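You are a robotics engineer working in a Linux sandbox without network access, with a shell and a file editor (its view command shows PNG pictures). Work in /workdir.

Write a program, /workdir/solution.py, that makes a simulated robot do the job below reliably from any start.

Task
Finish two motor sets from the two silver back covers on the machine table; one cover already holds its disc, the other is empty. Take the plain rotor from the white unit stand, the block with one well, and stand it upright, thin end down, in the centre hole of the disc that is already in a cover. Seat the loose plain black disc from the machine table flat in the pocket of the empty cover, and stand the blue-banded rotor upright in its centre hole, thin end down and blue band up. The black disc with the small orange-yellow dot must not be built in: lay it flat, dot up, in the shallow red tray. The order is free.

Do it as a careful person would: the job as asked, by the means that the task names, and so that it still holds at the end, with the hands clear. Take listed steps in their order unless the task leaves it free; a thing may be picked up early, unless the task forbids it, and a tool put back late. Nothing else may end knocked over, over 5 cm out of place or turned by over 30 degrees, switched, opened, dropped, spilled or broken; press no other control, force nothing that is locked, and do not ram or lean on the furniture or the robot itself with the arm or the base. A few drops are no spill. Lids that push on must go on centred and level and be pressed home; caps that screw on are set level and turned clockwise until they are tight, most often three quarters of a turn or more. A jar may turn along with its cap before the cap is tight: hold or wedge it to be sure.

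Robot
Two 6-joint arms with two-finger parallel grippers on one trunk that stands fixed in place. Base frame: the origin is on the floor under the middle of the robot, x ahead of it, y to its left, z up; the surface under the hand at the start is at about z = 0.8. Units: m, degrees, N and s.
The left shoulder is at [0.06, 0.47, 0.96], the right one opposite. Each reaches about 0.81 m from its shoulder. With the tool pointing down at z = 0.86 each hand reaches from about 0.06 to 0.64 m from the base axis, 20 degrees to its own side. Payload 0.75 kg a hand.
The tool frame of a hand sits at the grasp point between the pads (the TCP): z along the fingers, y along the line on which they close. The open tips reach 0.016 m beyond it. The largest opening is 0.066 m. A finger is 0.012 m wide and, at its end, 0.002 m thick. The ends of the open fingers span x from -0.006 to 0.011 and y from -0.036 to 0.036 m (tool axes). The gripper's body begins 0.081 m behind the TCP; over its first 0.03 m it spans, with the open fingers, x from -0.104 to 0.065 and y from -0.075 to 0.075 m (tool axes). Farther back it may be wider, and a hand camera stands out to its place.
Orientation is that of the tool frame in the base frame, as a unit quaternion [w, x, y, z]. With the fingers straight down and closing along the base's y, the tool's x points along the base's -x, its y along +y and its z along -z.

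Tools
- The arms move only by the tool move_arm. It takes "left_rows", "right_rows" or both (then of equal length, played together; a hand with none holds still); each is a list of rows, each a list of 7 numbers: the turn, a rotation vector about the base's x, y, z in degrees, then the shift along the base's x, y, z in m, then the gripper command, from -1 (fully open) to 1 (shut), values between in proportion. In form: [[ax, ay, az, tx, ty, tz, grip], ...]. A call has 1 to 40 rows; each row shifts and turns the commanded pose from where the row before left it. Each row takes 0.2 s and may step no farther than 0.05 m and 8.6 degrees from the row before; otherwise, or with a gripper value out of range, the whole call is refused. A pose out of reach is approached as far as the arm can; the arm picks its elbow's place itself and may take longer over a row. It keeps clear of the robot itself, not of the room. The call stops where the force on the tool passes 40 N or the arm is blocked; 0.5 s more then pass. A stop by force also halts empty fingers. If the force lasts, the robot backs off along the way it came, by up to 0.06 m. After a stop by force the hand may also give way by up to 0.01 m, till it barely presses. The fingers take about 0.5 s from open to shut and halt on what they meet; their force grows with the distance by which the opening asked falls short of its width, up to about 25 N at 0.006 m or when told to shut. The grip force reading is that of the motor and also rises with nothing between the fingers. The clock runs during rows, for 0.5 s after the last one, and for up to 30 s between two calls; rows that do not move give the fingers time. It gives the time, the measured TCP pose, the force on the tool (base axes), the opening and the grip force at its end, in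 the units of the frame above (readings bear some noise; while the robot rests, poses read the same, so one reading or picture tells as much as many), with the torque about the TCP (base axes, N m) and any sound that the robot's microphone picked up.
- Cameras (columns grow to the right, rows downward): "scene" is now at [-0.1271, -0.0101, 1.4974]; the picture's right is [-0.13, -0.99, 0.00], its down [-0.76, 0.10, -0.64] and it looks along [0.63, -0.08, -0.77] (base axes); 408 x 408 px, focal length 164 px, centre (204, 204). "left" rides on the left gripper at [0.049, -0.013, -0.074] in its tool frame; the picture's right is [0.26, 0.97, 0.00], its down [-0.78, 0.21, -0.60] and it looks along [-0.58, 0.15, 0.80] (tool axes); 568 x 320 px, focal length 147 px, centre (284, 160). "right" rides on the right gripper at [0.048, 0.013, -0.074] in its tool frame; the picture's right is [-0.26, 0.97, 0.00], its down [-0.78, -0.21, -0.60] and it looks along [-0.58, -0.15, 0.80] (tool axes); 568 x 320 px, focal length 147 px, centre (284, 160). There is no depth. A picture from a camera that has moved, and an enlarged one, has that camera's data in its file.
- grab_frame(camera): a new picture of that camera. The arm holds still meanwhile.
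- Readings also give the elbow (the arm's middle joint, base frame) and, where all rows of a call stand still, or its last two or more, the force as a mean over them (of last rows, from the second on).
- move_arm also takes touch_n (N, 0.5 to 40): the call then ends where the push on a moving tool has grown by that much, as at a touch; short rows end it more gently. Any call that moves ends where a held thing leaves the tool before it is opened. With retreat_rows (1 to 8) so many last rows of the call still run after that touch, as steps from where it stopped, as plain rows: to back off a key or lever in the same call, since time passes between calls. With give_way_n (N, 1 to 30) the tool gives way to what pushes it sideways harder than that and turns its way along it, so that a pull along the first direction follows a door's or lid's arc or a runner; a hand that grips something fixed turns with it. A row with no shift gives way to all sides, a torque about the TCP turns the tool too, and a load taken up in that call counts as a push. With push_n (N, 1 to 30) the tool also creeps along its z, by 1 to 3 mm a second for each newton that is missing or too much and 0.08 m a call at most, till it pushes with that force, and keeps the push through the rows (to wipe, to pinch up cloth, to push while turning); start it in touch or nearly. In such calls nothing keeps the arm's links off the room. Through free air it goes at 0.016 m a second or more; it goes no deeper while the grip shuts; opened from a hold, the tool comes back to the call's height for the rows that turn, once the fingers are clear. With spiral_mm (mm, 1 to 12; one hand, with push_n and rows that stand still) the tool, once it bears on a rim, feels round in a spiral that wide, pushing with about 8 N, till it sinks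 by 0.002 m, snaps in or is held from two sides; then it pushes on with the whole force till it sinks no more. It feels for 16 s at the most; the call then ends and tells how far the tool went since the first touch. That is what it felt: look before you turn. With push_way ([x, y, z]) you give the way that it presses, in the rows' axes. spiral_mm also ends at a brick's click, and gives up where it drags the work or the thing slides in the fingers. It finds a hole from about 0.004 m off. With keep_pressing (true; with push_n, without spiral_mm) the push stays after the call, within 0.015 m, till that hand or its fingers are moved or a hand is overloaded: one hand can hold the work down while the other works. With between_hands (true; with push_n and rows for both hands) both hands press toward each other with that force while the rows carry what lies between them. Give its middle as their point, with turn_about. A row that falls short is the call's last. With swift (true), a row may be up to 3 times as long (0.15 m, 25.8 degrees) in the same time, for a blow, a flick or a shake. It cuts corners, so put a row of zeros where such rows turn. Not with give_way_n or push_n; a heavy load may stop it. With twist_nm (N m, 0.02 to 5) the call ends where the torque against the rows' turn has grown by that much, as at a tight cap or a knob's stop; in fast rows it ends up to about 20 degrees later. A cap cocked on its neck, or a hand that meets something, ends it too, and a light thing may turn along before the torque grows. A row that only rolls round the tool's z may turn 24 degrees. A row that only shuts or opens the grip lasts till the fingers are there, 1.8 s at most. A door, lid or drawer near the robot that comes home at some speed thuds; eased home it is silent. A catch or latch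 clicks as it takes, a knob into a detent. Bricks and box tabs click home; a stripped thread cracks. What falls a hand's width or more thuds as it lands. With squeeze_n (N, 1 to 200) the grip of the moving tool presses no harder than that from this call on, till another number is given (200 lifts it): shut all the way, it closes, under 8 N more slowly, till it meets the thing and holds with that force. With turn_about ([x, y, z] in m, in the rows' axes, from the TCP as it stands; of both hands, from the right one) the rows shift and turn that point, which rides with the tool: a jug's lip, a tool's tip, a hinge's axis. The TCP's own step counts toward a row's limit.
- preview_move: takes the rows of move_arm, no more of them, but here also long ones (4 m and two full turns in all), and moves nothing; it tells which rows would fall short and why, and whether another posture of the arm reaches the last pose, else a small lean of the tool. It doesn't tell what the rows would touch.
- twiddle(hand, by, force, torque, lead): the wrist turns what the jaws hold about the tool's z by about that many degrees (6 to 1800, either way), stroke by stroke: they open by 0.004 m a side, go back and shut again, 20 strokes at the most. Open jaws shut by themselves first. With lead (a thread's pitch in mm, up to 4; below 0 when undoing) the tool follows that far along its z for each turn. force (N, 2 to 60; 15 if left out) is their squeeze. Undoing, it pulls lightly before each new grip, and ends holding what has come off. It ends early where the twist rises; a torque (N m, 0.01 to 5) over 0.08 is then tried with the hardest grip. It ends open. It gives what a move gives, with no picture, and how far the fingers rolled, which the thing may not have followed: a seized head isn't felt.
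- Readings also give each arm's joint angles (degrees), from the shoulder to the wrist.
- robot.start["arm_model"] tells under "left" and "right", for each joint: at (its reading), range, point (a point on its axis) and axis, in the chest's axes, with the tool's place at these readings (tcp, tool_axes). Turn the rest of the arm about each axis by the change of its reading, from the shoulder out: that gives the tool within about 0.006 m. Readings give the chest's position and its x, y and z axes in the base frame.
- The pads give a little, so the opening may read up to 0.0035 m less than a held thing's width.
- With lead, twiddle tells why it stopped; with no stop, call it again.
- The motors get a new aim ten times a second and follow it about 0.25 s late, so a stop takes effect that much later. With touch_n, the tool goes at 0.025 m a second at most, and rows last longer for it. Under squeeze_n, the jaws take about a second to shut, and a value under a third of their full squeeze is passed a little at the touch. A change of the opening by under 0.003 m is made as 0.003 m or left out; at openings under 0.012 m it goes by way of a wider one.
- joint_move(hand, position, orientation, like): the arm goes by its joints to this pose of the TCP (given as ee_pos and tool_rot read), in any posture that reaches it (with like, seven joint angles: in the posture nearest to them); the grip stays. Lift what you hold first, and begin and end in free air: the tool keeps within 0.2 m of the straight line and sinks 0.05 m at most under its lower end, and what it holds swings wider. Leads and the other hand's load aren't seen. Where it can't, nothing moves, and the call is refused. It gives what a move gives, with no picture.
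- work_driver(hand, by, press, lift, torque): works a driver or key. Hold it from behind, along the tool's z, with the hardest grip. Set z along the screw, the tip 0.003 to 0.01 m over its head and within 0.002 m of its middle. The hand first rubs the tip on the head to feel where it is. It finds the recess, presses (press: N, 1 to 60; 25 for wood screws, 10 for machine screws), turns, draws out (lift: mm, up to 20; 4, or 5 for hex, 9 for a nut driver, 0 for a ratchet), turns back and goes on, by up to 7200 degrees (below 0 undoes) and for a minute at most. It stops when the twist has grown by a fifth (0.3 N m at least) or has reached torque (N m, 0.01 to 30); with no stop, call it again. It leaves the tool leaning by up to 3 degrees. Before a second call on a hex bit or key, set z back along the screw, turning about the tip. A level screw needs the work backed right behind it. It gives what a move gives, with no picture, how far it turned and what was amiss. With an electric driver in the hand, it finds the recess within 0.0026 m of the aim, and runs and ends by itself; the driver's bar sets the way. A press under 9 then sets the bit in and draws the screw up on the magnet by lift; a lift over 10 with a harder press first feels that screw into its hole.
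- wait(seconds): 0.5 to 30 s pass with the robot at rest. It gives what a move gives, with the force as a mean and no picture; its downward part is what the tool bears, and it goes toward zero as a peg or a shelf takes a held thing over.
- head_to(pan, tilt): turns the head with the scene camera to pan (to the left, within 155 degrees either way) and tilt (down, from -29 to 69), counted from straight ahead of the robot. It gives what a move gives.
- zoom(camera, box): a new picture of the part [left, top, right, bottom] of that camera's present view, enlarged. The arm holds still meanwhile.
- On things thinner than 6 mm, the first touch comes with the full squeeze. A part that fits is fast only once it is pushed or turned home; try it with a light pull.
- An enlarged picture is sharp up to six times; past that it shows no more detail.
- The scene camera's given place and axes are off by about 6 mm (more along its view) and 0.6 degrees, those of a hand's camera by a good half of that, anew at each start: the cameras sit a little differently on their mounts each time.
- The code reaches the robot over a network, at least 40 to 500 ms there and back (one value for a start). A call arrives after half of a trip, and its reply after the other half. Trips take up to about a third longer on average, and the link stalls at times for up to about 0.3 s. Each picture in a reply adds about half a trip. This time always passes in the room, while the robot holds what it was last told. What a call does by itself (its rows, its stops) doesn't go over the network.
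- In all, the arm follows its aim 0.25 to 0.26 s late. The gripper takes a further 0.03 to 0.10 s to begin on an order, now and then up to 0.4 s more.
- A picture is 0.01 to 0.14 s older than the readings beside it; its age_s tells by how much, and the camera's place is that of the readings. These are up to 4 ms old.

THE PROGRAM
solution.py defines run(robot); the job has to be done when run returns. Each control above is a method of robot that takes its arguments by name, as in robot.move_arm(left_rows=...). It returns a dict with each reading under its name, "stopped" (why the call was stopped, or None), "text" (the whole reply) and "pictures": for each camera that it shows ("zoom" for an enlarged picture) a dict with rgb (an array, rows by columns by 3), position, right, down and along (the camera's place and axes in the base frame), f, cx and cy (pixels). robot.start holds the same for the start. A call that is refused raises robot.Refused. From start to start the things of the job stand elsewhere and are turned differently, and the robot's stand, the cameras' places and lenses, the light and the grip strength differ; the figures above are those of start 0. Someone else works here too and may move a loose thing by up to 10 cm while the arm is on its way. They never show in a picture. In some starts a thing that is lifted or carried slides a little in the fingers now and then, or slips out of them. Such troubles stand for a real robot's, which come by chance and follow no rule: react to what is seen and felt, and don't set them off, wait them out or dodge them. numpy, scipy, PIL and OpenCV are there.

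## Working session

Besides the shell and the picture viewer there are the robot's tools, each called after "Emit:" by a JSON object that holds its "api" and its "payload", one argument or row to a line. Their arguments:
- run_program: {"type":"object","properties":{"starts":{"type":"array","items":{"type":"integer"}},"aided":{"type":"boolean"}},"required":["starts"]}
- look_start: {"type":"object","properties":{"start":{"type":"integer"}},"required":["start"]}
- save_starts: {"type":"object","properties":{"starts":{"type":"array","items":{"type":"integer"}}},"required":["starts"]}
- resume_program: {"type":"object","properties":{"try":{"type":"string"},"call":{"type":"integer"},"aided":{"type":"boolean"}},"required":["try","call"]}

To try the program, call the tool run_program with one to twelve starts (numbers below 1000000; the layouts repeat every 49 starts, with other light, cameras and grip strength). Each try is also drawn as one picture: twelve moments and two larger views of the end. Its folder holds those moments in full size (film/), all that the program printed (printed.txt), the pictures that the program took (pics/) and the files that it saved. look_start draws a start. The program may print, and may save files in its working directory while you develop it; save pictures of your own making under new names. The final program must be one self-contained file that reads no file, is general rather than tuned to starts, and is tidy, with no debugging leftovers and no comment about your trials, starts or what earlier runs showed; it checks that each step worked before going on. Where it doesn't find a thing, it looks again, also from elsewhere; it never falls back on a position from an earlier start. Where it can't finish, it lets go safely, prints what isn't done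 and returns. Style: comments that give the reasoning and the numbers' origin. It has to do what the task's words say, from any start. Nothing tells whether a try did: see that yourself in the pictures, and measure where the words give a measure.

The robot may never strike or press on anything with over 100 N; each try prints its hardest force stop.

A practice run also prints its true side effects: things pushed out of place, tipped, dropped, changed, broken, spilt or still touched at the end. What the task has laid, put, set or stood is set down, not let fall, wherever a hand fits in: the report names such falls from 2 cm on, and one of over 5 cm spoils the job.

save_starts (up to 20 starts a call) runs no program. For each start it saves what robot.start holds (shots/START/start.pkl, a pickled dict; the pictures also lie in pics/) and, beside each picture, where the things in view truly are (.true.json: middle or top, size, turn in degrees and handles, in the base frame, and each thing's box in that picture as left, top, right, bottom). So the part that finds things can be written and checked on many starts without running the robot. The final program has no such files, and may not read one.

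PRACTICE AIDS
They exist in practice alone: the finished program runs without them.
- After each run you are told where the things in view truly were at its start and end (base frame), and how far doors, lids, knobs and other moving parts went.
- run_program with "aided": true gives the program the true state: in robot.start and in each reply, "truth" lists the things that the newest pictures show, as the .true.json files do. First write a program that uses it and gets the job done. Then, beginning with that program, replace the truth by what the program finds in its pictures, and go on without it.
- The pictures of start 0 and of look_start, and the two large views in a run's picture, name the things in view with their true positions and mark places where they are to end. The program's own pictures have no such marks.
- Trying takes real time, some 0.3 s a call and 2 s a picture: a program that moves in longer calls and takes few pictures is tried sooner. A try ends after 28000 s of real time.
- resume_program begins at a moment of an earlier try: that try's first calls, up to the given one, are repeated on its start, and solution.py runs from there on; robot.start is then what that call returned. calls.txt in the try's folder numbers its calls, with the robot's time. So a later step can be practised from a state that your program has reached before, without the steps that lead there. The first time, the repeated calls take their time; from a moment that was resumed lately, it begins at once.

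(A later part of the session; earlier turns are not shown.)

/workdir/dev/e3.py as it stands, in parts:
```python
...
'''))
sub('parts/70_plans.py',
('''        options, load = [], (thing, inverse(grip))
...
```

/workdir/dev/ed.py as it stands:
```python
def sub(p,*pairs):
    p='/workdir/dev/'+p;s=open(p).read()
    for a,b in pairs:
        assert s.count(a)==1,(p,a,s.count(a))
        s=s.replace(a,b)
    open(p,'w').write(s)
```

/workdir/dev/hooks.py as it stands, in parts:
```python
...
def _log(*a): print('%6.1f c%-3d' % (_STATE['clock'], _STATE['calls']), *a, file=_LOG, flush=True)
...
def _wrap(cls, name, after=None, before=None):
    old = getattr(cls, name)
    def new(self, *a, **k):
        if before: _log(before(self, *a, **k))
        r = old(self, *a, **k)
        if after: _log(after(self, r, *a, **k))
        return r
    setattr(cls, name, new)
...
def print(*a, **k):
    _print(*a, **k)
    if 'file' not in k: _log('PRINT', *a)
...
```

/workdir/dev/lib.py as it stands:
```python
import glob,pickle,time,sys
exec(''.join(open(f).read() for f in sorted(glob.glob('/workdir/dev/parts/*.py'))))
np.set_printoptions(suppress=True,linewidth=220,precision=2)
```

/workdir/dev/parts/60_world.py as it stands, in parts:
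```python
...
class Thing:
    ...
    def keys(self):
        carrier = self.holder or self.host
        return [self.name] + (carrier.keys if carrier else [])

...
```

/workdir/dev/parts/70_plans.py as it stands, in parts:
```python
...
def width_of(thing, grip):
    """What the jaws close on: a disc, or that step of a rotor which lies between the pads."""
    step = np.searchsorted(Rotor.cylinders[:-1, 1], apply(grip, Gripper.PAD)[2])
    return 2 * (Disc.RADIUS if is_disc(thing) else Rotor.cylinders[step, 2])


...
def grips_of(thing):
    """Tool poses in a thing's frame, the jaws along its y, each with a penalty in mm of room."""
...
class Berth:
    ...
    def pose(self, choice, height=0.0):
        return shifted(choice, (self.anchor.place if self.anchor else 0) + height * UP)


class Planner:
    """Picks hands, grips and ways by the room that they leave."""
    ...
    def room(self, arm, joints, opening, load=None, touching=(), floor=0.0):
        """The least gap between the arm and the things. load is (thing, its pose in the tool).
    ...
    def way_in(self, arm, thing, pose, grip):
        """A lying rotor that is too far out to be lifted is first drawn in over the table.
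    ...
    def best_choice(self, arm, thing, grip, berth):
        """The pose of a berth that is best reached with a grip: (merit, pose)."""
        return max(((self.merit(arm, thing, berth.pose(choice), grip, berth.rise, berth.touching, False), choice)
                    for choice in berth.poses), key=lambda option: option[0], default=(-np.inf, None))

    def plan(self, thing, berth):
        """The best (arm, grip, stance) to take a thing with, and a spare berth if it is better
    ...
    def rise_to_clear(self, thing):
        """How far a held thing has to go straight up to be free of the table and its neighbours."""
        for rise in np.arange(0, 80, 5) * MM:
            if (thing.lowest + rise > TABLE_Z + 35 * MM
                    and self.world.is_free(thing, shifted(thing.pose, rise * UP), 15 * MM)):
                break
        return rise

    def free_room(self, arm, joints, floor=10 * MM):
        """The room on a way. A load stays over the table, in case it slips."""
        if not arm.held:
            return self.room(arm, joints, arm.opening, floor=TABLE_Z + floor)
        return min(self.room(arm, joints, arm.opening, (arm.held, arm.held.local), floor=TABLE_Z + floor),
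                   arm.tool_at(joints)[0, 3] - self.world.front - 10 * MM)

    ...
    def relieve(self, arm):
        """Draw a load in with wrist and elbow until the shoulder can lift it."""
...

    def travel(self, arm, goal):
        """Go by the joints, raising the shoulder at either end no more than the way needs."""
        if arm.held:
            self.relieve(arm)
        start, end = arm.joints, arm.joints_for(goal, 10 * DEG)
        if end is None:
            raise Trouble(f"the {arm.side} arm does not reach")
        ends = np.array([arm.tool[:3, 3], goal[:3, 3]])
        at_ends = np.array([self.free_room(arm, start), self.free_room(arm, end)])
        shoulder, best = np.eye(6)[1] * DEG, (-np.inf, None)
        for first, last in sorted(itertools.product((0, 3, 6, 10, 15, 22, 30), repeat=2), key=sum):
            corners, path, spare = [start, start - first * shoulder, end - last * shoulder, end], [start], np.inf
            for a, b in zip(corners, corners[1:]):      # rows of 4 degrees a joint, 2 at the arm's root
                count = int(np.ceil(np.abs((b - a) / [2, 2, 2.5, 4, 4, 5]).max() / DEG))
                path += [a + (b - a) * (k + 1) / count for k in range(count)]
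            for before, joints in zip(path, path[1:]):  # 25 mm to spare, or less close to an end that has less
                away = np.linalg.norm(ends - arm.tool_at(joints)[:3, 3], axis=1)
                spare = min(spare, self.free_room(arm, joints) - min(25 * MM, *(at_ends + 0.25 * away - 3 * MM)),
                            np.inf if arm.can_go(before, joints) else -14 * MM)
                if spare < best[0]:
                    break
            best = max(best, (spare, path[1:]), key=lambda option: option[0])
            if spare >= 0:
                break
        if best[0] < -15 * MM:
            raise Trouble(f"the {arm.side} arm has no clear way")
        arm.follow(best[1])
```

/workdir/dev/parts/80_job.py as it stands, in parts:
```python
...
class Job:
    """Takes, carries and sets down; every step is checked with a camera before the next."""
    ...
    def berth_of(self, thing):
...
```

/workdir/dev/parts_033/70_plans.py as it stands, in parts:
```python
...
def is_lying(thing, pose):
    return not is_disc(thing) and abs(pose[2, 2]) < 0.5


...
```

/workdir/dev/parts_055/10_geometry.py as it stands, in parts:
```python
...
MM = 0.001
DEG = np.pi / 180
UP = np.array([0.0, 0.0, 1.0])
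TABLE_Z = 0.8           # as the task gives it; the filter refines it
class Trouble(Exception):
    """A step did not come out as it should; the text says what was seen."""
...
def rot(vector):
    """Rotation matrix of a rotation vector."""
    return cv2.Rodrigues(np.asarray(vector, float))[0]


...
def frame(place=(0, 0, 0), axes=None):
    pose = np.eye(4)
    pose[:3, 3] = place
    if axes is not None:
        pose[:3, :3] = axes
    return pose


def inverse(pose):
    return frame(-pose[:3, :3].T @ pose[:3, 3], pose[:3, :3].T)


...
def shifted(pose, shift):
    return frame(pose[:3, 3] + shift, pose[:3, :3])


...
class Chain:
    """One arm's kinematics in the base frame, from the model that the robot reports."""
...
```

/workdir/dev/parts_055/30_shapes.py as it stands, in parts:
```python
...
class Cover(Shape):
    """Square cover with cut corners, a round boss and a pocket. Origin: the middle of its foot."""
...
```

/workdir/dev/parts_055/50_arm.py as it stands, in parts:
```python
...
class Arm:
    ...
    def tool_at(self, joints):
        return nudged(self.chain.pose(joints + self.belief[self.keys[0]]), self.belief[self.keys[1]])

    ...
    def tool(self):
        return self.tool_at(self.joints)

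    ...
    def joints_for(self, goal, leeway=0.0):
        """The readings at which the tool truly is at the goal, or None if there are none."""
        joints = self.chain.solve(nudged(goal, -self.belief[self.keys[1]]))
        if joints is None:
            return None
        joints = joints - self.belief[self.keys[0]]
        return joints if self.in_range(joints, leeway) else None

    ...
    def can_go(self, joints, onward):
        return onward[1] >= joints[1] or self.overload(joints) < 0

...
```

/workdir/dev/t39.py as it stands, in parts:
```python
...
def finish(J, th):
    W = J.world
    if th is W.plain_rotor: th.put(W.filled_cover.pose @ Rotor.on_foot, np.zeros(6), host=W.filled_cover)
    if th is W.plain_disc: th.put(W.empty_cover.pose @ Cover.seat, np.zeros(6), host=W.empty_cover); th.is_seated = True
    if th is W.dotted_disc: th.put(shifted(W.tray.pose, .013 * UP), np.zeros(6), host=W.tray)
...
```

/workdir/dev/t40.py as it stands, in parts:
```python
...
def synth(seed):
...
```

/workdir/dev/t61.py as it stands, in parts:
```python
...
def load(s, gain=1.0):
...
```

```bash
cd /workdir/dev && cat > t84.py <<'EOF'
from lib import *
import pickle, sys, glob
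np.set_printoptions(suppress=True, precision=0, linewidth=200)
for run in sorted(glob.glob('../runs/05[01236]_*')):
    st = pickle.load(open(f'{run}/start.pkl', 'rb')); M = pickle.load(open(f'{run}/moves.pkl', 'rb')); row = []
    for m in M:
        if m['mass'] and len(m['path']) > 8:
            c = Chain(st, m['side']); P = np.array([c.pose(q)[:3, 3] for q in m['path']]) / MM
            if np.linalg.norm((P[-1] - P[0])[:2]) > 40 and m['learn'] and len(P) > 8: row.append('%s%s %.0f>%.0f>%.0f' % ('d' if m['mass'] < .2 else 'R', m['side'][0], P[0, 2] - 800, P[:, 2].max() - 800, P[-1, 2] - 800))
    print(run[-12:], ' | '.join(row))
EOF
python3 t84.py
```

```text
050_start113 Rl 175>203>131 | dr 58>102>73 | dr 51>116>63 | Rr 68>140>112
050_start122 Rl 126>163>121 | dr 59>106>79 | dr 66>136>79 | Rr 69>154>128
050_start123 Rl 142>195>111 | dr 56>105>77 | dr 60>119>69 | Rr 65>143>116
050_start124 Rl 129>172>129 | dr 62>78>78 | dr 61>170>73 | Rr 66>218>121
050_start125 Rl 123>166>123 | dr 57>107>80 | dr 52>156>69 | Rr 70>151>125
050_start126 Rl 121>162>118 | dr 55>107>75 | dr 59>129>65 | Rr 69>128>121
050_start127 Rl 170>174>114 | dr 54>101>74 | dr 55>109>67 | Rr 66>161>111
050_start128 Rl 170>174>122 | Rl 124>151>109 | dr 60>101>75 | dr 55>133>67 | Rr 68>147>122
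050_start129 Rl 125>175>132 | dr 55>103>76 | dr 63>131>69 | Rr 69>145>119
050_start130 Rl 130>165>123 | dr 56>105>77 | dr 65>129>70 | Rr 68>151>124
050_start131 Rl 122>164>121 | dr 57>106>75 | dr 53>137>68 | Rr 58>139>110
050_start132 Rl 170>198>123 | dr 57>107>77 | dr 57>128>68 | Rr 67>217>119
051_start133 Rl 171>171>111 | Rl 109>148>125 | dr 61>78>78 | dr 60>124>71 | Rr 66>144>117
051_start134 Rl 164>168>111 | dr 54>74>74 | dr 54>151>65 | Rr 65>144>121
051_start135 Rl 135>187>119 | dr 54>155>70 | dr 61>106>77 | Rr 66>146>118
051_start136 Rl 123>172>130 | dr 55>75>75 | dr 62>419>65 | Rr 69>179>121
051_start137 Rl 122>161>119 | dr 62>79>78 | dr 65>156>73 | Rr 69>151>123
051_start147 Rl 138>190>118 | dr 59>107>80 | dr 57>122>71 | Rr 67>151>124
051_start148 Rl 169>173>114 | dr 60>78>78 | dr 58>160>73 | Rr 68>181>125
051_start149 Rl 169>169>95 | Rl 95>145>120 | dr 53>101>73 | dr 58>124>64 | Rr 70>145>119
051_start150 Rl 164>164>107 | dr 58>79>79 | dr 63>117>71 | Rr 73>158>131
051_start151 Rl 126>157>115 | dr 62>108>77 | dr 58>141>71 | Rr 66>182>122
051_start152 Rl 158>158>97 | Rl 99>143>119 | dr 62>79>79 | dr 63>141>71 | Rr 70>182>125
051_start153 Rl 127>169>127 | dr 54>99>73 | dr 57>119>68 | Rr 63>137>112
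052_start154 Rl 162>163>110 | Rl 112>143>120 | dr 59>78>78 | dr 65>138>71 | Rr 63>151>119
052_start155 Rl 130>163>121 | dr 58>85>78 | dr 60>124>70 | Rr 69>149>123
052_start156 Rl 127>176>133 | dr 56>76>76 | dr 61>123>69 | Rr 66>140>113
052_start157 Rl 133>165>123 | dr 57>103>76 | dr 83>105>71 | Rr 66>143>118
052_start158 Rl 169>170>109 | Rl 111>148>124 | dr 54>84>78 | dr 57>419>71 | Rr 61>134>121
052_start159 Rl 118>160>117 | dr 55>109>79 | dr 62>120>71 | Rr 69>154>124
052_start160 Rl 165>166>109 | Rl 110>169>123 | dr 60>78>78 | dr 60>146>73 | Rr 63>169>118
052_start161 Rl 120>166>123 | dr 54>101>75 | dr 64>134>69 | Rr 60>132>108
052_start162 Rl 173>201>129 | dr 55>102>73 | Rr 66>141>113 | dr 62>228>65
052_start163 Rl 172>200>126 | dr 61>76>76 | dr 61>133>63 | Rr 74>155>127
052_start164 Rl 141>168>116 | dr 56>103>76 | dr 63>132>72 | Rr 67>149>123
052_start165 Rl 171>173>120 | Rl 122>151>128 | dr 56>103>72 | dr 56>136>68 | Rr 66>117>115
053_start164 Rl 141>168>115 | dr 58>105>77 | dr 65>134>72 | Rr 70>147>121
053_start166 Rl 171>199>127 | dr 58>105>76 | dr 59>103>70 | Rr 63>144>117
053_start167 Rl 124>170>127 | dr 58>85>82 | dr 65>133>79 | Rr 76>166>136
053_start168 Rl 170>170>112 | dr 59>107>81 | dr 66>129>74 | Rr 68>154>128
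053_start169 Rl 172>173>117 | Rl 118>151>127 | dr 59>106>77 | dr 67>108>72 | Rr 66>136>109
053_start170 Rl 165>193>110 | dr 58>107>76 | dr 57>102>67 | Rr 74>160>130
053_start171 Rl 124>161>119 | dr 61>105>78 | dr 63>149>78 | Rr 71>154>128
053_start172 Rl 125>159>117 | dr 59>106>78 | Rr 67>146>119
053_start173 Rl 128>169>127 | dr 61>78>78 | dr 64>163>73 | Rr 65>219>122
053_start174 Rl 123>164>121 | dr 62>104>78 | dr 60>123>70 | Rr 71>151>125
053_start175 Rl 127>178>117 | dr 56>106>75 | dr 59>129>65 | Rr 70>131>120
053_start176 Rl 167>171>122 | Rl 126>175>119 | dr 55>101>74 | dr 58>108>67
056_start177 Rl 130>182>107 | dr 57>103>76 | dr 59>135>69 | Rr 69>147>122
056_start178 Rl 167>221>131 | dr 57>104>77 | dr 51>165>69 | Rr 63>145>119
056_start179 Rl 127>164>121 | dr 57>76>76 | dr 55>162>69 | Rr 71>150>122
056_start180 Rl 126>141>118 | dr 58>107>76 | dr 56>112>69 | Rr 65>141>112
056_start181 Rl 166>222>120 | dr 63>109>78 | dr 61>132>69 | Rr 68>218>119
056_start182 Rl 167>171>113 | Rl 114>149>126 | dr 55>104>75 | dr 67>131>72 | Rr 66>144>116
056_start183 Rl 164>168>110 | dr 56>76>76 | Rr 65>167>120
056_start184 Rl 120>163>120 | dr 56>75>75 | dr 56>117>70 | Rr 66>146>117
056_start185 Rl 150>202>127 | dr 59>75>75 | dr 59>149>65 | Rr 71>216>119
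056_start186 Rl 131>160>117 | dr 58>78>78 | dr 61>152>74 | Rr 69>153>124
```

```bash
cd /workdir/dev && cat > t85.py <<'EOF'
from t40 import *
st = pickle.load(open('../runs/056_start183/start.pkl','rb')); J = Job(type('R', (), dict(start=st, Refused=Exception))); W = J.world; P = J.planner
print('front', W.front)
def put(th, c, yaw=0): th.put(frame((c[0], c[1], 0), rot(yaw * DEG * UP)) @ th.family.resting, np.zeros(6))
put(W.stand, (.477, .015)); put(W.tray, (.69, -.286), 29); put(W.filled_cover, (.416, .179)); put(W.empty_cover, (.431, -.178)); put(W.blue_rotor, (.442, -.302)); put(W.dotted_disc, (.298, .025)); W.stand.bare_shape = Stand
W.built_in_disc.put(W.filled_cover.pose @ Cover.seat, np.zeros(6), host=W.filled_cover); finish(J, W.plain_rotor); finish(J, W.plain_disc)
arm = W.arms[0]; arm.belief[arm.keys[0]][:] = np.array([0.4, -0.2, 0.4, -1, -1.1, -2.8]) * DEG
arm.joints = np.array([60, 31.9, 86.6, 17.4, 41.4, -37.7]) * DEG; th = W.dotted_disc; grip = grips_of(th)[2][0]
th.put(arm.tool @ inverse(grip), np.zeros(6), arm); arm.held = th; print(th.place)
berth = J.berth_of(th); merit, choice = P.best_choice(arm, th, grip, berth); goal = berth.pose(choice, berth.rise) @ grip
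start, end = arm.joints, arm.joints_for(goal, 10 * DEG); print(merit, end / DEG, P.free_room(arm, start), P.free_room(arm, end))
ends = np.array([arm.tool[:3, 3], goal[:3, 3]]); at_ends = np.array([P.free_room(arm, start), P.free_room(arm, end)]); shoulder = np.eye(6)[1] * DEG
for first, last in itertools.product((0, 3, 6, 10, 15, 22, 30), repeat=2):
    corners, path, spare = [start, start - first * shoulder, end - last * shoulder, end], [start], (np.inf,)
    for a, b in zip(corners, corners[1:]):
        count = int(np.ceil(np.abs((b - a) / [2, 2, 2.5, 4, 4, 5]).max() / DEG)); path += [a + (b - a) * (k + 1) / count for k in range(count)]
    for k, (before, joints) in enumerate(zip(path, path[1:])):
        away = np.linalg.norm(ends - arm.tool_at(joints)[:3, 3], axis=1)
        spare = min(spare, (P.free_room(arm, joints) - min(25 * MM, *(at_ends + 0.25 * away - 3 * MM)), k, len(path), (arm.tool_at(joints)[:3, 3] / MM).round().tolist()), (np.inf,) if arm.can_go(before, joints) else (-14 * MM, k, 'cant'))
    print(first, last, '%.1f' % (spare[0] / MM), spare[1:], 'top %.0f' % (max(arm.tool_at(q)[2, 3] for q in path) / MM - 800))
EOF
OMP_NUM_THREADS=1 python3 t85.py
```

```text
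front 0.26900000000000013
[0.3  0.03 0.85]
14.963225491892686 [15.97 45.77 59.14 -0.51 50.13  1.16] 0.019009477555180405 0.030153477532086734
0 0 -51.9 (7, 24, [451.0, -45.0, 861.0]) top 68
0 3 -44.9 (5, 26, [415.0, -22.0, 868.0]) top 101
0 6 -36.7 (5, 28, [416.0, -22.0, 876.0]) top 135
0 10 -30.7 (4, 30, [398.0, -11.0, 881.0]) top 179
0 15 -20.0 (4, 32, [398.0, -10.0, 892.0]) top 235
0 22 -10.0 (3, 35, [380.0, -1.0, 897.0]) top 311
0 30 1.9 (3, 39, [380.0, 0.0, 911.0]) top 396
3 0 -32.2 (10, 26, [471.0, -55.0, 880.0]) top 86
3 3 -22.7 (6, 28, [398.0, -10.0, 889.0]) top 101
3 6 -16.4 (6, 30, [399.0, -10.0, 896.0]) top 135
3 10 -7.9 (6, 32, [399.0, -9.0, 905.0]) top 179
3 15 -1.9 (1, 34, [300.0, 25.0, 886.0]) top 235
3 22 -1.9 (1, 37, [300.0, 25.0, 886.0]) top 311
3 30 -1.9 (1, 41, [300.0, 25.0, 886.0]) top 396
6 0 -15.3 (13, 28, [490.0, -66.0, 896.0]) top 115
6 3 -2.8 (2, 30, [301.0, 27.0, 901.0]) top 115
6 6 -2.8 (2, 32, [301.0, 27.0, 901.0]) top 135
6 10 -2.8 (2, 34, [301.0, 27.0, 901.0]) top 179
6 15 -2.8 (2, 36, [301.0, 27.0, 901.0]) top 235
6 22 -2.8 (2, 39, [301.0, 27.0, 901.0]) top 311
6 30 -2.8 (2, 43, [301.0, 27.0, 901.0]) top 396
10 0 -2.6 (2, 30, [301.0, 27.0, 906.0]) top 154
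10 3 -2.6 (2, 32, [301.0, 27.0, 906.0]) top 154
10 6 -2.6 (2, 34, [301.0, 27.0, 906.0]) top 154
10 10 -2.6 (2, 36, [301.0, 27.0, 906.0]) top 179
10 15 -2.6 (2, 38, [301.0, 27.0, 906.0]) top 235
10 22 -2.6 (2, 41, [301.0, 27.0, 906.0]) top 311
10 30 -2.6 (2, 45, [301.0, 27.0, 906.0]) top 396
15 0 -3.2 (1, 32, [301.0, 26.0, 894.0]) top 202
15 3 -3.2 (1, 34, [301.0, 26.0, 894.0]) top 202
15 6 -3.2 (1, 36, [301.0, 26.0, 894.0]) top 202
15 10 -3.2 (1, 38, [301.0, 26.0, 894.0]) top 202
15 15 -3.2 (1, 40, [301.0, 26.0, 894.0]) top 235
15 22 -3.2 (1, 43, [301.0, 26.0, 894.0]) top 311
15 30 -3.2 (1, 47, [301.0, 26.0, 894.0]) top 396
22 0 -6.7 (10, 35, [297.0, 20.0, 1069.0]) top 269
22 3 -6.7 (10, 37, [297.0, 20.0, 1069.0]) top 269
22 6 -6.7 (10, 39, [297.0, 20.0, 1069.0]) top 269
22 10 -6.7 (10, 41, [297.0, 20.0, 1069.0]) top 269
22 15 -6.7 (10, 43, [297.0, 20.0, 1069.0]) top 269
22 22 -6.7 (10, 46, [297.0, 20.0, 1069.0]) top 311
22 30 -6.7 (10, 50, [297.0, 20.0, 1069.0]) top 396
30 0 -16.9 (14, 39, [287.0, 2.0, 1144.0]) top 344
30 3 -16.9 (14, 41, [287.0, 2.0, 1144.0]) top 344
30 6 -16.9 (14, 43, [287.0, 2.0, 1144.0]) top 344
30 10 -16.9 (14, 45, [287.0, 2.0, 1144.0]) top 344
30 15 -16.9 (14, 47, [287.0, 2.0, 1144.0]) top 344
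30 22 -16.9 (14, 50, [287.0, 2.0, 1144.0]) top 344
30 30 -16.9 (14, 54, [287.0, 2.0, 1144.0]) top 396
```

```bash
cd /workdir/dev && cp parts/70_plans.py /tmp/70_old.py && python3 - <<'EOF'
from ed import sub
sub('parts/70_plans.py', ('''        """Go by the joints, raising the shoulder at either end no more than the way needs."""
        if arm.held:
            self.relieve(arm)
        start, end = arm.joints, arm.joints_for(goal, 10 * DEG)
        if end is None:
            raise Trouble(f"the {arm.side} arm does not reach")
        ends = np.array([arm.tool[:3, 3], goal[:3, 3]])
        at_ends = np.array([self.free_room(arm, start), self.free_room(arm, end)])
        shoulder, best = np.eye(6)[1] * DEG, (-np.inf, None)
        for first, last in sorted(itertools.product((0, 3, 6, 10, 15, 22, 30), repeat=2), key=sum):
            corners, path, spare = [start, start - first * shoulder, end - last * shoulder, end], [start], np.inf
            for a, b in zip(corners, corners[1:]):      # rows of 4 degrees a joint, 2 at the arm's root
                count = int(np.ceil(np.abs((b - a) / [2, 2, 2.5, 4, 4, 5]).max() / DEG))
                path += [a + (b - a) * (k + 1) / count for k in range(count)]
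            for before, joints in zip(path, path[1:]):  # 25 mm to spare, or less close to an end that has less
                away = np.linalg.norm(ends - arm.tool_at(joints)[:3, 3], axis=1)
                spare = min(spare, self.free_room(arm, joints) - min(25 * MM, *(at_ends + 0.25 * away - 3 * MM)),
                            np.inf if arm.can_go(before, joints) else -14 * MM)
                if spare < best[0]:
                    break
            best = max(best, (spare, path[1:]), key=lambda option: option[0])
            if spare >= 0:
                break
        if best[0] < -15 * MM:
            raise Trouble(f"the {arm.side} arm has no clear way")
        arm.follow(best[1])
''', '''        """Go by the joints, raising the shoulder at either end no more than the way needs.

        What slips from low down does little harm, so 10 cm of height weigh as much as 5 mm of room.
        """
        if arm.held:
            self.relieve(arm)
        start, end = arm.joints, arm.joints_for(goal, 10 * DEG)
        if end is None:
            raise Trouble(f"the {arm.side} arm does not reach")
        ends = np.array([arm.tool[:2, 3], goal[:2, 3]])
        at_ends = np.array([self.free_room(arm, start), self.free_room(arm, end)])
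        raised = np.outer((0, 2, 4, 6, 8, 11, 15, 22, 30), np.eye(6)[1] * DEG)
        ways = [(0.05 * np.mean([arm.tool_at(joints)[2, 3] for joints in np.linspace(*corners, 4)]), corners)
                for corners in itertools.product(start - raised, end - raised)]
        least, best = np.inf, None
        for cost, corners in sorted(ways, key=lambda way: way[0]):
            path, lack = [start], 0.0
            for a, b in itertools.pairwise([start, *corners, end]):     # rows of 4 degrees a joint, 2 at the arm's root
                count = int(np.ceil(np.abs((b - a) / [2, 2, 2.5, 4, 4, 5]).max() / DEG))
                path += [a + (b - a) * (k + 1) / count for k in range(count)]
            for before, joints in itertools.pairwise(path):     # 25 mm to spare, or less over an end that has less
                away = np.linalg.norm(ends - arm.tool_at(joints)[:2, 3], axis=1)
                lack = max(lack, min(25 * MM, *(at_ends + 0.25 * away - 3 * MM)) - self.free_room(arm, joints),
                           0 if arm.can_go(before, joints) else 14 * MM)
                if lack > 15 * MM or cost + lack >= least:
                    break
            else:
                least, best = cost + lack, path[1:]
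        if best is None:
            raise Trouble(f"the {arm.side} arm has no clear way")
        arm.follow(best)
'''))
EOF
./build.sh; cat > t86.py <<'EOF'
from t40 import *
import lib, re, textwrap
src = open('/tmp/70_old.py').read(); old = textwrap.dedent(src[src.index('    def travel(self'):]); ns = dict(vars(lib)); exec(old, ns); old_travel = ns['travel']
for s in range(int(sys.argv[1]), int(sys.argv[2]), 2):
    J, rng, off, put = synth(s); W = J.world; P = J.planner; W.stand.bare_shape = Stand; row = []
    for th in J.anchors:
        berth = J.berth_of(th); plan = P.plan(th, berth)
        if plan:
            (arm, grip, stance), spare = plan; berth = spare or berth
            pose = th.pose @ stance
            if is_lying(th, pose): pose = shifted(pose, P.way_in(arm, th, pose, grip)[1])
            th.put(pose, np.zeros(6)); pose = shifted(pose, P.rise_to_clear(th) * UP); q = arm.joints_for(pose @ grip, 10 * DEG); out = []
            for fn in old_travel, Planner.travel:
                arm.joints = q; arm.opening = width_of(th, grip); th.put(pose, np.zeros(6), arm); arm.held = th; got = []
                def follow(path, free=True): got.append(path); arm.joints = path[-1]
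                arm.follow = follow; choice = P.best_choice(arm, th, grip, berth)[1]; t = time.process_time()
                try: fn(P, arm, berth.pose(choice, berth.rise) @ grip)
                except Trouble as e: out.append('TROUBLE'); continue
                z = [arm.tool_at(j)[2, 3] / MM - 800 for j in got[-1]]
                out.append('%.0f/%.0f r%.0f %.1fs' % (max(z), np.mean(z), min(P.room(arm, j, arm.opening, (th, th.local), floor=TABLE_Z) for j in got[-1]) / MM, time.process_time() - t))
            arm.held = None; row.append(' > '.join(out))
        finish(J, th)
    print(s, ' | '.join(row), flush=True)
EOF
export OMP_NUM_THREADS=1; (timeout 500 python3 t86.py 0 40 > /tmp/a.txt 2>&1 & timeout 500 python3 t86.py 1 40 > /tmp/b.txt 2>&1; wait); cat /tmp/a.txt /tmp/b.txt
```

```text
0 143/129 r21 0.1s > 135/124 r21 0.2s | 108/85 r31 0.1s > 79/78 r32 0.2s | 126/109 r30 0.3s > 148/108 r26 0.3s | 150/117 r21 0.3s > 140/107 r21 0.4s
2 144/124 r21 0.1s > 136/119 r21 0.3s | 75/70 r29 0.1s > 75/70 r29 0.2s | 103/92 r44 0.2s > 91/83 r35 0.3s | 147/100 r21 0.1s > 138/99 r21 0.4s
4 188/139 r21 0.6s > 179/138 r21 0.9s | 108/85 r32 0.1s > 76/68 r25 0.2s | 133/111 r29 0.3s > 133/106 r27 0.3s | 121/109 r21 0.2s > 121/109 r21 0.4s
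6 184/138 r21 0.6s > 176/137 r21 1.0s | 76/69 r25 0.0s > 76/69 r25 0.2s | 127/109 r28 0.3s > 127/114 r32 0.5s | 148/103 r21 0.1s > 138/97 r21 0.3s
8 144/124 r21 0.1s > 136/119 r21 0.3s | 75/70 r27 0.1s > 75/70 r27 0.2s | 110/88 r25 0.4s > 128/92 r26 0.5s | 147/99 r21 0.1s > 137/99 r21 0.3s
10 188/139 r21 0.6s > 179/138 r21 0.8s | 107/86 r28 0.0s > 79/76 r32 0.2s | 131/111 r31 0.3s > 131/106 r25 0.4s | 122/110 r21 0.3s > 122/110 r21 0.4s
12 144/124 r21 0.1s > 136/119 r21 0.3s | 76/69 r25 0.0s > 76/69 r25 0.2s | 423/235 r26 0.8s > 134/108 r26 0.4s | 145/100 r21 0.1s > 136/100 r21 0.3s
14 217/167 r21 0.1s > 199/159 r21 0.3s | 106/84 r27 0.1s > 78/77 r32 0.2s | 165/117 r25 0.5s > 144/106 r25 0.3s | 217/136 r21 0.4s > 138/114 r21 0.6s
16 143/129 r21 0.1s > 135/124 r21 0.2s | 104/83 r25 0.1s > 77/76 r32 0.2s | 126/109 r26 0.3s > 148/107 r26 0.3s | 147/102 r21 0.1s > 137/96 r21 0.3s
18 143/129 r21 0.1s > 135/124 r21 0.2s | 107/85 r32 0.1s > 79/78 r32 0.2s | 126/109 r29 0.2s > 149/108 r27 0.3s | 149/117 r21 0.3s > 139/113 r21 0.5s
20 144/124 r21 0.1s > 136/119 r21 0.3s | 82/79 r32 0.1s > 76/75 r32 0.2s | 135/93 r26 0.2s > 90/80 r30 0.4s | 145/100 r21 0.1s > 136/100 r21 0.4s
22 143/129 r21 0.1s > 135/124 r21 0.3s | 107/84 r32 0.1s > 76/69 r25 0.2s | 134/98 r27 0.2s > 95/85 r25 0.3s | 135/120 r21 0.4s > 139/114 r21 0.6s
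24 195/138 r21 0.8s > 180/131 r21 1.0s | 75/68 r25 0.0s > 75/68 r25 0.2s | 114/104 r25 0.2s > 133/103 r26 0.3s | 144/98 r21 0.1s > 153/102 r21 0.4s
26 143/129 r21 0.1s > 135/124 r21 0.3s | 76/69 r27 0.1s > 76/69 r27 0.2s | 118/94 r27 0.2s > 118/94 r27 0.4s | 149/120 r21 0.4s > 123/115 r21 0.6s
28 188/139 r21 0.6s > 179/138 r21 0.9s | 106/85 r28 0.0s > 78/76 r32 0.2s | 59/57 r20 0.0s > 59/57 r20 0.2s | 178/122 r21 0.2s > 158/111 r21 0.4s
30 195/138 r21 0.8s > 180/131 r21 1.0s | 75/70 r29 0.1s > 75/70 r29 0.2s | 118/105 r25 0.3s > 137/103 r25 0.3s | 146/102 r21 0.1s > 137/97 r21 0.3s
32 144/124 r21 0.1s > 136/119 r21 0.3s | 106/84 r27 0.1s > 78/77 r32 0.2s | 118/107 r26 0.2s > 138/105 r26 0.3s | 178/115 r21 0.2s > 158/104 r21 0.4s
34 195/138 r21 0.8s > 180/131 r21 1.0s | 82/79 r31 0.1s > 76/75 r32 0.2s | 123/109 r27 0.3s > 145/114 r33 0.4s | 145/98 r21 0.1s > 154/102 r21 0.4s
36 195/138 r21 0.8s > 180/131 r21 1.0s | 102/82 r27 0.1s > 76/75 r32 0.2s | 113/104 r27 0.2s > 130/102 r28 0.3s | 144/98 r21 0.1s > 153/102 r21 0.4s
38 184/138 r21 0.6s > 176/137 r21 1.0s | 103/82 r32 0.1s > 76/76 r32 0.2s | 118/105 r30 0.2s > 138/104 r28 0.3s | 146/103 r21 0.1s > 137/98 r21 0.3s
1 184/138 r21 0.6s > 176/137 r21 0.9s | 103/82 r27 0.0s > 76/76 r32 0.2s | 164/117 r24 0.6s > 122/103 r23 0.3s | 146/99 r21 0.1s > 137/99 r21 0.4s
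3 144/124 r21 0.1s > 136/119 r21 0.3s | 103/82 r32 0.1s > 76/75 r32 0.2s | 118/106 r28 0.2s > 138/104 r27 0.3s | 171/112 r21 0.2s > 154/102 r21 0.4s
5 188/139 r21 0.6s > 179/138 r21 0.9s | 76/70 r26 0.1s > 76/70 r26 0.2s | 105/91 r26 0.2s > 92/81 r26 0.3s | 179/122 r21 0.2s > 124/111 r21 0.4s
7 143/129 r21 0.1s > 135/124 r21 0.2s | 76/69 r25 0.0s > 76/69 r25 0.2s | 119/104 r26 0.2s > 140/109 r26 0.4s | 122/109 r21 0.3s > 122/109 r21 0.4s
9 217/167 r21 0.1s > 199/159 r21 0.2s | 76/69 r25 0.1s > 76/69 r25 0.2s | 101/81 r25 0.1s > 90/84 r26 0.3s | 150/118 r21 0.3s > 139/108 r21 0.4s
11 195/138 r21 0.7s > 180/131 r21 0.9s | 102/82 r31 0.1s > 76/75 r32 0.2s | 115/104 r26 0.2s > 133/102 r26 0.3s | 145/99 r21 0.1s > 153/103 r21 0.4s
13 188/139 r21 0.6s > 179/138 r21 0.9s | 108/85 r32 0.1s > 79/78 r32 0.2s | 141/120 r26 0.3s > 132/111 r26 0.4s | 150/100 r21 0.1s > 140/95 r21 0.3s
15 188/139 r21 0.6s > 179/138 r21 0.9s | 107/85 r32 0.1s > 78/77 r32 0.2s | 58/56 r27 0.0s > 58/56 r27 0.2s | 121/109 r21 0.2s > 121/109 r21 0.4s
17 188/139 r21 0.6s > 179/138 r21 0.9s | 88/81 r32 0.1s > 78/76 r30 0.2s | 128/109 r26 0.2s > 128/105 r26 0.4s | 123/111 r21 0.3s > 123/111 r21 0.4s
19 143/129 r21 0.1s > 135/124 r21 0.3s | 106/84 r31 0.1s > 79/77 r32 0.2s | 141/121 r30 0.4s > 150/113 r30 0.4s | 178/119 r21 0.2s > 158/108 r21 0.4s
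21 217/167 r21 0.1s > 199/159 r21 0.3s | 76/69 r25 0.0s > 76/69 r25 0.2s | 127/110 r29 0.3s > 127/105 r27 0.4s | 150/118 r21 0.3s > 139/108 r21 0.4s
23 217/167 r21 0.1s > 199/159 r21 0.3s | 76/69 r25 0.1s > 76/69 r25 0.2s | 120/106 r30 0.2s > 120/94 r25 0.4s | 149/118 r21 0.3s > 139/108 r21 0.4s
25 144/124 r21 0.1s > 136/119 r21 0.3s | 81/78 r32 0.1s > 76/75 r32 0.2s | 120/106 r29 0.2s > 141/105 r27 0.3s | 144/103 r21 0.3s > 152/103 r21 0.5s
27 217/167 r21 0.1s > 199/159 r21 0.3s | 76/70 r28 0.1s > 76/70 r28 0.2s | 132/96 r26 0.1s > 89/83 r26 0.3s | 150/108 r21 0.2s > 139/100 r21 0.4s
29 144/124 r21 0.1s > 136/119 r21 0.3s | 102/82 r29 0.1s > 77/75 r32 0.2s | 218/143 r20 0.8s > 144/106 r20 0.3s | 169/112 r21 0.2s > 152/102 r21 0.4s
31 188/139 r21 0.6s > 179/138 r21 0.9s | 76/68 r25 0.0s > 76/68 r25 0.2s | 59/57 r28 0.0s > 59/57 r28 0.2s | 149/122 r21 0.4s > 121/109 r21 0.5s
33 143/129 r21 0.1s > 135/124 r21 0.3s | 106/84 r32 0.1s > 78/77 r32 0.2s | 139/94 r26 0.3s > 110/87 r26 0.4s | 148/102 r21 0.1s > 138/97 r21 0.3s
35 184/138 r21 0.6s > 176/137 r21 1.0s | 101/82 r29 0.1s > 76/75 r32 0.2s | 120/106 r26 0.3s > 140/104 r25 0.4s | 143/101 r21 0.1s > 135/101 r21 0.4s
37 217/167 r21 0.1s > 199/159 r21 0.3s | 75/69 r27 0.1s > 75/69 r27 0.2s | 237/150 r15 0.8s > 130/105 r16 0.3s | 147/101 r21 0.1s > 138/102 r21 0.4s
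39 143/129 r21 0.1s > 135/124 r21 0.3s | 107/85 r32 0.1s > 78/77 r32 0.2s | 127/110 r22 0.6s > 150/108 r22 0.3s | 149/121 r21 0.4s > 124/116 r21 0.6s
```

```bash
cd /workdir/dev && python3 - <<'EOF'
from ed import sub
sub('parts/70_plans.py', ('''        raised = np.outer((0, 2, 4, 6, 8, 11, 15, 22, 30), np.eye(6)[1] * DEG)
        ways = [(0.05 * np.mean([arm.tool_at(joints)[2, 3] for joints in np.linspace(*corners, 4)]), corners)
                for corners in itertools.product(start - raised, end - raised)]
        least, best = np.inf, None
''', '''        raised, ways = np.outer((0, 2, 4, 6, 8, 11, 15, 22, 30), np.eye(6)[1] * DEG), []
        for corners in itertools.product(start - raised, end - raised):
            heights = [arm.tool_at(joints)[2, 3] for joints in np.linspace(*corners, 4)]
            ways.append((0.05 * (max(heights) + np.mean(heights)) / 2, corners))
        least, best = np.inf, None
'''))
EOF
cat > x_rim.py <<'EOF'


_lower = Job.lower_disc; _RIM = [1]
def _ld(self, arm, goal, play):
    if play < 1 and _RIM[0]:
        _RIM[0] -= 1; a = arm.robot.start['left_ee_pos'][0] * 1e4; off = 5 * MM * np.array([np.cos(a), np.sin(a), 0]); _log('RIM', off / MM)
        return _lower(self, arm, lambda h: shifted(goal(h), off), play)
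    return _lower(self, arm, goal, play)
Job.lower_disc = _ld
_wrap(Job, 'stroke', lambda s, r, *a: 'STROKED', lambda s, t, *a: 'STROKE %s' % (np.array(a) / MM).round().tolist())
EOF
./build.sh x_rim.py; awk 'length>125{print FILENAME": "FNR": "length}' parts/*.py
```

```text
(no output)
```

Emit:
{"api": "run_program", "payload": {
  "starts": [183,136,158,196],
  "aided": true
}}

```text
start 183: the program ran to its end; ended at 421 s after 209 calls; force stops 0; side effects: none; picture: runs/058_start183/film.png
truly, at the start (base frame, m): rotor middle [0.477, 0.015, 0.912], turned -90.0 degrees; inertia disc bore top [0.415, 0.18, 0.798], turned -102.0 degrees; inertia disc middle [0.303, -0.297, 0.804], turned -127.0 degrees; back cover pocket top [0.431, -0.178, 0.813], turned 138.0 degrees; blue banded rotor middle [0.455, -0.302, 0.82], turned -90.0 degrees; inertia disc bore top [0.303, -0.297, 0.785], turned 56.0 degrees; test disc middle [0.297, 0.025, 0.806], turned 21.0 degrees; red reject tray top [0.69, -0.286, 0.803], turned 29.0 degrees; arbor press ram middle [0.66, -0.5, 1.123], slid to 0.0 (shut 0.0, open 0.039); bench scale middle [0.41, -0.5, 0.809], turned -90.0 degrees; back cover middle [0.431, -0.178, 0.812], turned 140.0 degrees; bench scale tare button middle [0.324, -0.555, 0.819], slid to -0.0 (shut 0.0, open 0.002); top drawer middle [0.436, 0.576, 0.637], slid to 0.0 (shut 0.0, open 0.34); arbor press lever middle [0.666, -0.545, 1.228], turned to -0.0 degrees (shut 0.0, open 90.0); red reject tray middle [0.69, -0.286, 0.815], turned 29.0 degrees
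truly, at the end (base frame, m): rotor middle [0.416, 0.179, 0.88], turned -173.0 degrees; inertia disc bore top [0.415, 0.179, 0.798], turned -102.0 degrees; inertia disc middle [0.432, -0.178, 0.817], turned -116.0 degrees; back cover pocket top [0.432, -0.178, 0.813], turned 137.0 degrees; blue banded rotor middle [0.432, -0.177, 0.88], turned 83.0 degrees; inertia disc bore top [0.432, -0.178, 0.798], turned 67.0 degrees; test disc middle [0.67, -0.298, 0.81], turned 6.0 degrees; red reject tray top [0.69, -0.286, 0.803], turned 29.0 degrees; bench scale tare button middle [0.324, -0.555, 0.819], slid to -0.0 (shut 0.0, open 0.002); bench scale middle [0.41, -0.5, 0.809], turned -90.0 degrees; gauge measure button middle [0.345, -0.718, 0.842], slid to -0.0 (shut 0.0, open 0.004); arbor press ram middle [0.66, -0.5, 1.123], slid to 0.0 (shut 0.0, open 0.039); inertia disc middle [0.415, 0.179, 0.817], turned -90.0 degrees; back cover middle [0.415, 0.18, 0.812], turned -90.0 degrees; back cover middle [0.432, -0.178, 0.812], turned 139.0 degrees; gauge probe middle [0.4, -0.794, 0.955], slid to -0.0 (shut 0.0, open 0.06)
truly, parts that move: arbor press ram slides from 0 (shut) to 39 (open) mm: 0 at the start, 0 to 0 on the way, 0 at the end; bench scale tare button slides from 0 (shut) to 2 (open) mm: -0 at the start, -0 to -0 on the way, -0 at the end; top drawer slides from 0 (shut) to 340 (open) mm: 0 at the start, 0 to 0 on the way, 0 at the end; arbor press lever turns from 0 (shut) to 90 (open) degrees: -0 at the start, -0 to -0 on the way, -0 at the end; gauge measure button slides from 0 (shut) to 4 (open) mm: -0 at the start, -0 to -0 on the way, -0 at the end; gauge probe slides from 0 (shut) to 60 (open) mm: -0 at the start, -0 to -0 on the way, -0 at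 the end; index button slides from 0 (shut) to 4 (open) mm: -0 at the start, -0 to -0 on the way, -0 at the end; back button slides from 0 (shut) to 4 (open) mm: -0 at the start, -0 to -0 on the way, -0 at the end
the right arm stopped: stopped in row 36 (right hand): the held thing left the tool; the commanded pose is now the measured one
the dotted disc is not in the fingers, which read 0 mm

start 136: the program ran to its end; ended at 315 s after 160 calls; force stops 0; side effects: none; picture: runs/058_start136/film.png
truly, at the start (base frame, m): rotor middle [0.477, 0.065, 0.912], turned -90.0 degrees; inertia disc bore top [0.415, 0.23, 0.798], turned -102.0 degrees; inertia disc middle [0.342, -0.17, 0.804], turned -3.0 degrees; back cover pocket top [0.465, -0.066, 0.813], turned 171.0 degrees; blue banded rotor middle [0.455, -0.253, 0.82], turned -90.0 degrees; inertia disc bore top [0.342, -0.17, 0.785], turned 180.0 degrees; test disc middle [0.303, -0.013, 0.806], turned 156.0 degrees; red reject tray top [0.748, -0.252, 0.803], turned 74.0 degrees; back cover middle [0.465, -0.066, 0.812], turned 173.0 degrees; bench scale middle [0.41, -0.45, 0.809], turned -90.0 degrees; bench scale tare button middle [0.324, -0.505, 0.819], slid to -0.0 (shut 0.0, open 0.002); white unit stand middle [0.477, 0.065, 0.834], turned -90.0 degrees; arbor press ram middle [0.66, -0.45, 1.123], slid to 0.0 (shut 0.0, open 0.039); green rack middle [0.595, 0.01, 0.811], turned -90.0 degrees; top drawer middle [0.436, 0.626, 0.637], slid to 0.0 (shut 0.0, open 0.34)
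truly, at the end (base frame, m): rotor middle [0.416, 0.229, 0.88], turned 176.0 degrees; inertia disc bore top [0.416, 0.23, 0.798], turned -102.0 degrees; inertia disc middle [0.464, -0.066, 0.817], turned -4.0 degrees; back cover pocket top [0.464, -0.066, 0.813], turned 171.0 degrees; blue banded rotor middle [0.465, -0.065, 0.88], turned 82.0 degrees; inertia disc bore top [0.464, -0.066, 0.798], turned 179.0 degrees; test disc middle [0.72, -0.268, 0.81], turned -158.0 degrees; red reject tray top [0.747, -0.255, 0.803], turned 75.0 degrees; bench scale tare button middle [0.324, -0.505, 0.819], slid to -0.0 (shut 0.0, open 0.002); bench scale middle [0.41, -0.45, 0.809], turned -90.0 degrees; gauge measure button middle [0.345, -0.668, 0.842], slid to -0.0 (shut 0.0, open 0.004); inertia disc middle [0.416, 0.23, 0.817], turned -90.0 degrees; back cover middle [0.415, 0.23, 0.812], turned -90.0 degrees; gauge probe middle [0.4, -0.744, 0.955], slid to -0.0 (shut 0.0, open 0.06); arbor press ram middle [0.66, -0.45, 1.123], slid to 0.0 (shut 0.0, open 0.039); press power switch middle [0.576, 0.25, 0.844], turned to 90.0 degrees (shut 0.0, open 90.0)
truly, parts that move: bench scale tare button slides from 0 (shut) to 2 (open) mm: -0 at the start, -0 to -0 on the way, -0 at the end; arbor press ram slides from 0 (shut) to 39 (open) mm: 0 at the start, 0 to 0 on the way, 0 at the end; top drawer slides from 0 (shut) to 340 (open) mm: 0 at the start, 0 to 0 on the way, 0 at the end; gauge measure button slides from 0 (shut) to 4 (open) mm: -0 at the start, -0 to -0 on the way, -0 at the end; gauge probe slides from 0 (shut) to 60 (open) mm: -0 at the start, -0 to -0 on the way, -0 at the end; arbor press lever turns from 0 (shut) to 90 (open) degrees: -0 at the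 start, -0 to -0 on the way, -0 at the end; gauge air valve turns from 0 (shut) to 90 (open) degrees: 0 at the start, 0 to 0 on the way, 0 at the end; press power switch turns from 0 (shut) to 90 (open) degrees: 90 at the start, 90 to 90 on the way, 90 at the end

start 158: the program ran to its end; ended at 271 s after 167 calls; force stops 0; side effects: none; picture: runs/058_start158/film.png
truly, at the start (base frame, m): rotor middle [0.527, 0.065, 0.912], turned -90.0 degrees; inertia disc bore top [0.465, 0.23, 0.798], turned -102.0 degrees; inertia disc middle [0.364, -0.255, 0.804], turned -164.0 degrees; back cover pocket top [0.507, -0.063, 0.813], turned -10.0 degrees; blue banded rotor middle [0.505, -0.252, 0.82], turned -90.0 degrees; inertia disc bore top [0.364, -0.255, 0.785], turned 19.0 degrees; test disc middle [0.348, 0.087, 0.806], turned -95.0 degrees; red reject tray top [0.726, -0.263, 0.803], turned 45.0 degrees; top drawer middle [0.486, 0.626, 0.637], slid to 0.0 (shut 0.0, open 0.34); back cover middle [0.507, -0.063, 0.812], turned -8.0 degrees; bench scale middle [0.46, -0.45, 0.809], turned -90.0 degrees
truly, at the end (base frame, m): rotor middle [0.466, 0.23, 0.88], turned -106.0 degrees; inertia disc bore top [0.465, 0.23, 0.798], turned -102.0 degrees; inertia disc middle [0.507, -0.063, 0.817], turned -104.0 degrees; back cover pocket top [0.507, -0.063, 0.813], turned -10.0 degrees; blue banded rotor middle [0.507, -0.063, 0.88], turned 70.0 degrees; inertia disc bore top [0.507, -0.063, 0.798], turned 79.0 degrees; test disc middle [0.71, -0.28, 0.81], turned -81.0 degrees; red reject tray top [0.726, -0.263, 0.803], turned 45.0 degrees; bench scale tare button middle [0.374, -0.505, 0.819], slid to -0.0 (shut 0.0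, open 0.002); bench scale middle [0.46, -0.45, 0.809], turned -90.0 degrees; gauge measure button middle [0.395, -0.668, 0.842], slid to -0.0 (shut 0.0, open 0.004); inertia disc middle [0.465, 0.23, 0.817], turned -90.0 degrees; back cover middle [0.465, 0.23, 0.812], turned -90.0 degrees; arbor press ram middle [0.71, -0.45, 1.123], slid to 0.0 (shut 0.0, open 0.039); arbor press lever middle [0.716, -0.495, 1.228], turned to -0.0 degrees (shut 0.0, open 90.0)
truly, parts that move: top drawer slides from 0 (shut) to 340 (open) mm: 0 at the start, 0 to 0 on the way, 0 at the end; gauge measure button slides from 0 (shut) to 4 (open) mm: -0 at the start, -0 to -0 on the way, -0 at the end; gauge probe slides from 0 (shut) to 60 (open) mm: -0 at the start, -0 to -0 on the way, -0 at the end; arbor press ram slides from 0 (shut) to 39 (open) mm: 0 at the start, 0 to 0 on the way, 0 at the end; arbor press lever turns from 0 (shut) to 90 (open) degrees: -0 at the start, -0 to -0 on the way, -0 at the end; gauge air valve turns from 0 (shut) to 90 (open) degrees: 0 at the start, 0 to 0 on the way, 0 at the end; bench scale tare button slides from 0 (shut) to 2 (open) mm: -0 at the start, -0 to -0 on the way, -0 at the end; index button slides from 0 (shut) to 4 (open) mm: -0 at the start, -0 to -0 on the way, -0 at the end

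start 196: the program ran to its end; ended at 277 s after 180 calls; force stops 0; side effects: none; picture: runs/058_start196/film.png
truly, at the start (base frame, m): rotor middle [0.477, 0.065, 0.912], turned -90.0 degrees; inertia disc bore top [0.415, 0.23, 0.798], turned -102.0 degrees; inertia disc middle [0.358, -0.09, 0.804], turned -128.0 degrees; back cover pocket top [0.466, -0.138, 0.813], turned -85.0 degrees; blue banded rotor middle [0.455, -0.252, 0.82], turned -90.0 degrees; inertia disc bore top [0.358, -0.09, 0.785], turned 55.0 degrees; test disc middle [0.353, 0.067, 0.806], turned 76.0 degrees; red reject tray top [0.658, -0.267, 0.803], turned 90.0 degrees; back cover middle [0.466, -0.138, 0.812], turned -83.0 degrees; bench scale middle [0.41, -0.45, 0.809], turned -90.0 degrees; white unit stand middle [0.477, 0.065, 0.834], turned -90.0 degrees; top drawer middle [0.436, 0.626, 0.637], slid to 0.0 (shut 0.0, open 0.34); bench scale tare button middle [0.324, -0.505, 0.819], slid to -0.0 (shut 0.0, open 0.002); arbor press ram middle [0.66, -0.45, 1.123], slid to 0.0 (shut 0.0, open 0.039)
truly, at the end (base frame, m): rotor middle [0.414, 0.229, 0.88], turned 170.0 degrees; inertia disc bore top [0.414, 0.23, 0.798], turned -101.0 degrees; inertia disc middle [0.467, -0.137, 0.817], turned -129.0 degrees; back cover pocket top [0.466, -0.138, 0.813], turned -85.0 degrees; blue banded rotor middle [0.467, -0.137, 0.88], turned 82.0 degrees; inertia disc bore top [0.467, -0.137, 0.798], turned 54.0 degrees; test disc middle [0.635, -0.267, 0.81], turned 28.0 degrees; red reject tray top [0.658, -0.267, 0.803], turned 90.0 degrees; bench scale tare button middle [0.324, -0.505, 0.819], slid to -0.0 (shut 0.0, open 0.002); bench scale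 middle [0.41, -0.45, 0.809], turned -90.0 degrees; gauge measure button middle [0.345, -0.668, 0.842], slid to -0.0 (shut 0.0, open 0.004); inertia disc middle [0.414, 0.23, 0.817], turned -89.0 degrees; back cover middle [0.414, 0.23, 0.812], turned -90.0 degrees; gauge probe middle [0.4, -0.744, 0.955], slid to -0.0 (shut 0.0, open 0.06); arbor press ram middle [0.66, -0.45, 1.123], slid to 0.0 (shut 0.0, open 0.039); arbor press lever middle [0.666, -0.495, 1.228], turned to -0.0 degrees (shut 0.0, open 90.0)
truly, parts that move: top drawer slides from 0 (shut) to 340 (open) mm: 0 at the start, 0 to 0 on the way, 0 at the end; bench scale tare button slides from 0 (shut) to 2 (open) mm: -0 at the start, -0 to -0 on the way, -0 at the end; arbor press ram slides from 0 (shut) to 39 (open) mm: 0 at the start, 0 to 0 on the way, 0 at the end; gauge measure button slides from 0 (shut) to 4 (open) mm: -0 at the start, -0 to -0 on the way, -0 at the end; gauge probe slides from 0 (shut) to 60 (open) mm: -0 at the start, -0 to -0 on the way, -0 at the end; arbor press lever turns from 0 (shut) to 90 (open) degrees: -0 at the start, -0 to -0 on the way, -0 at the end; index button slides from 0 (shut) to 4 (open) mm: -0 at the start, -0 to -0 on the way, -0 at the end; back button slides from 0 (shut) to 4 (open) mm: -0 at the start, -0 to -0 on the way, -0 at the end
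the right camera does not show the dotted disc where it should be
```

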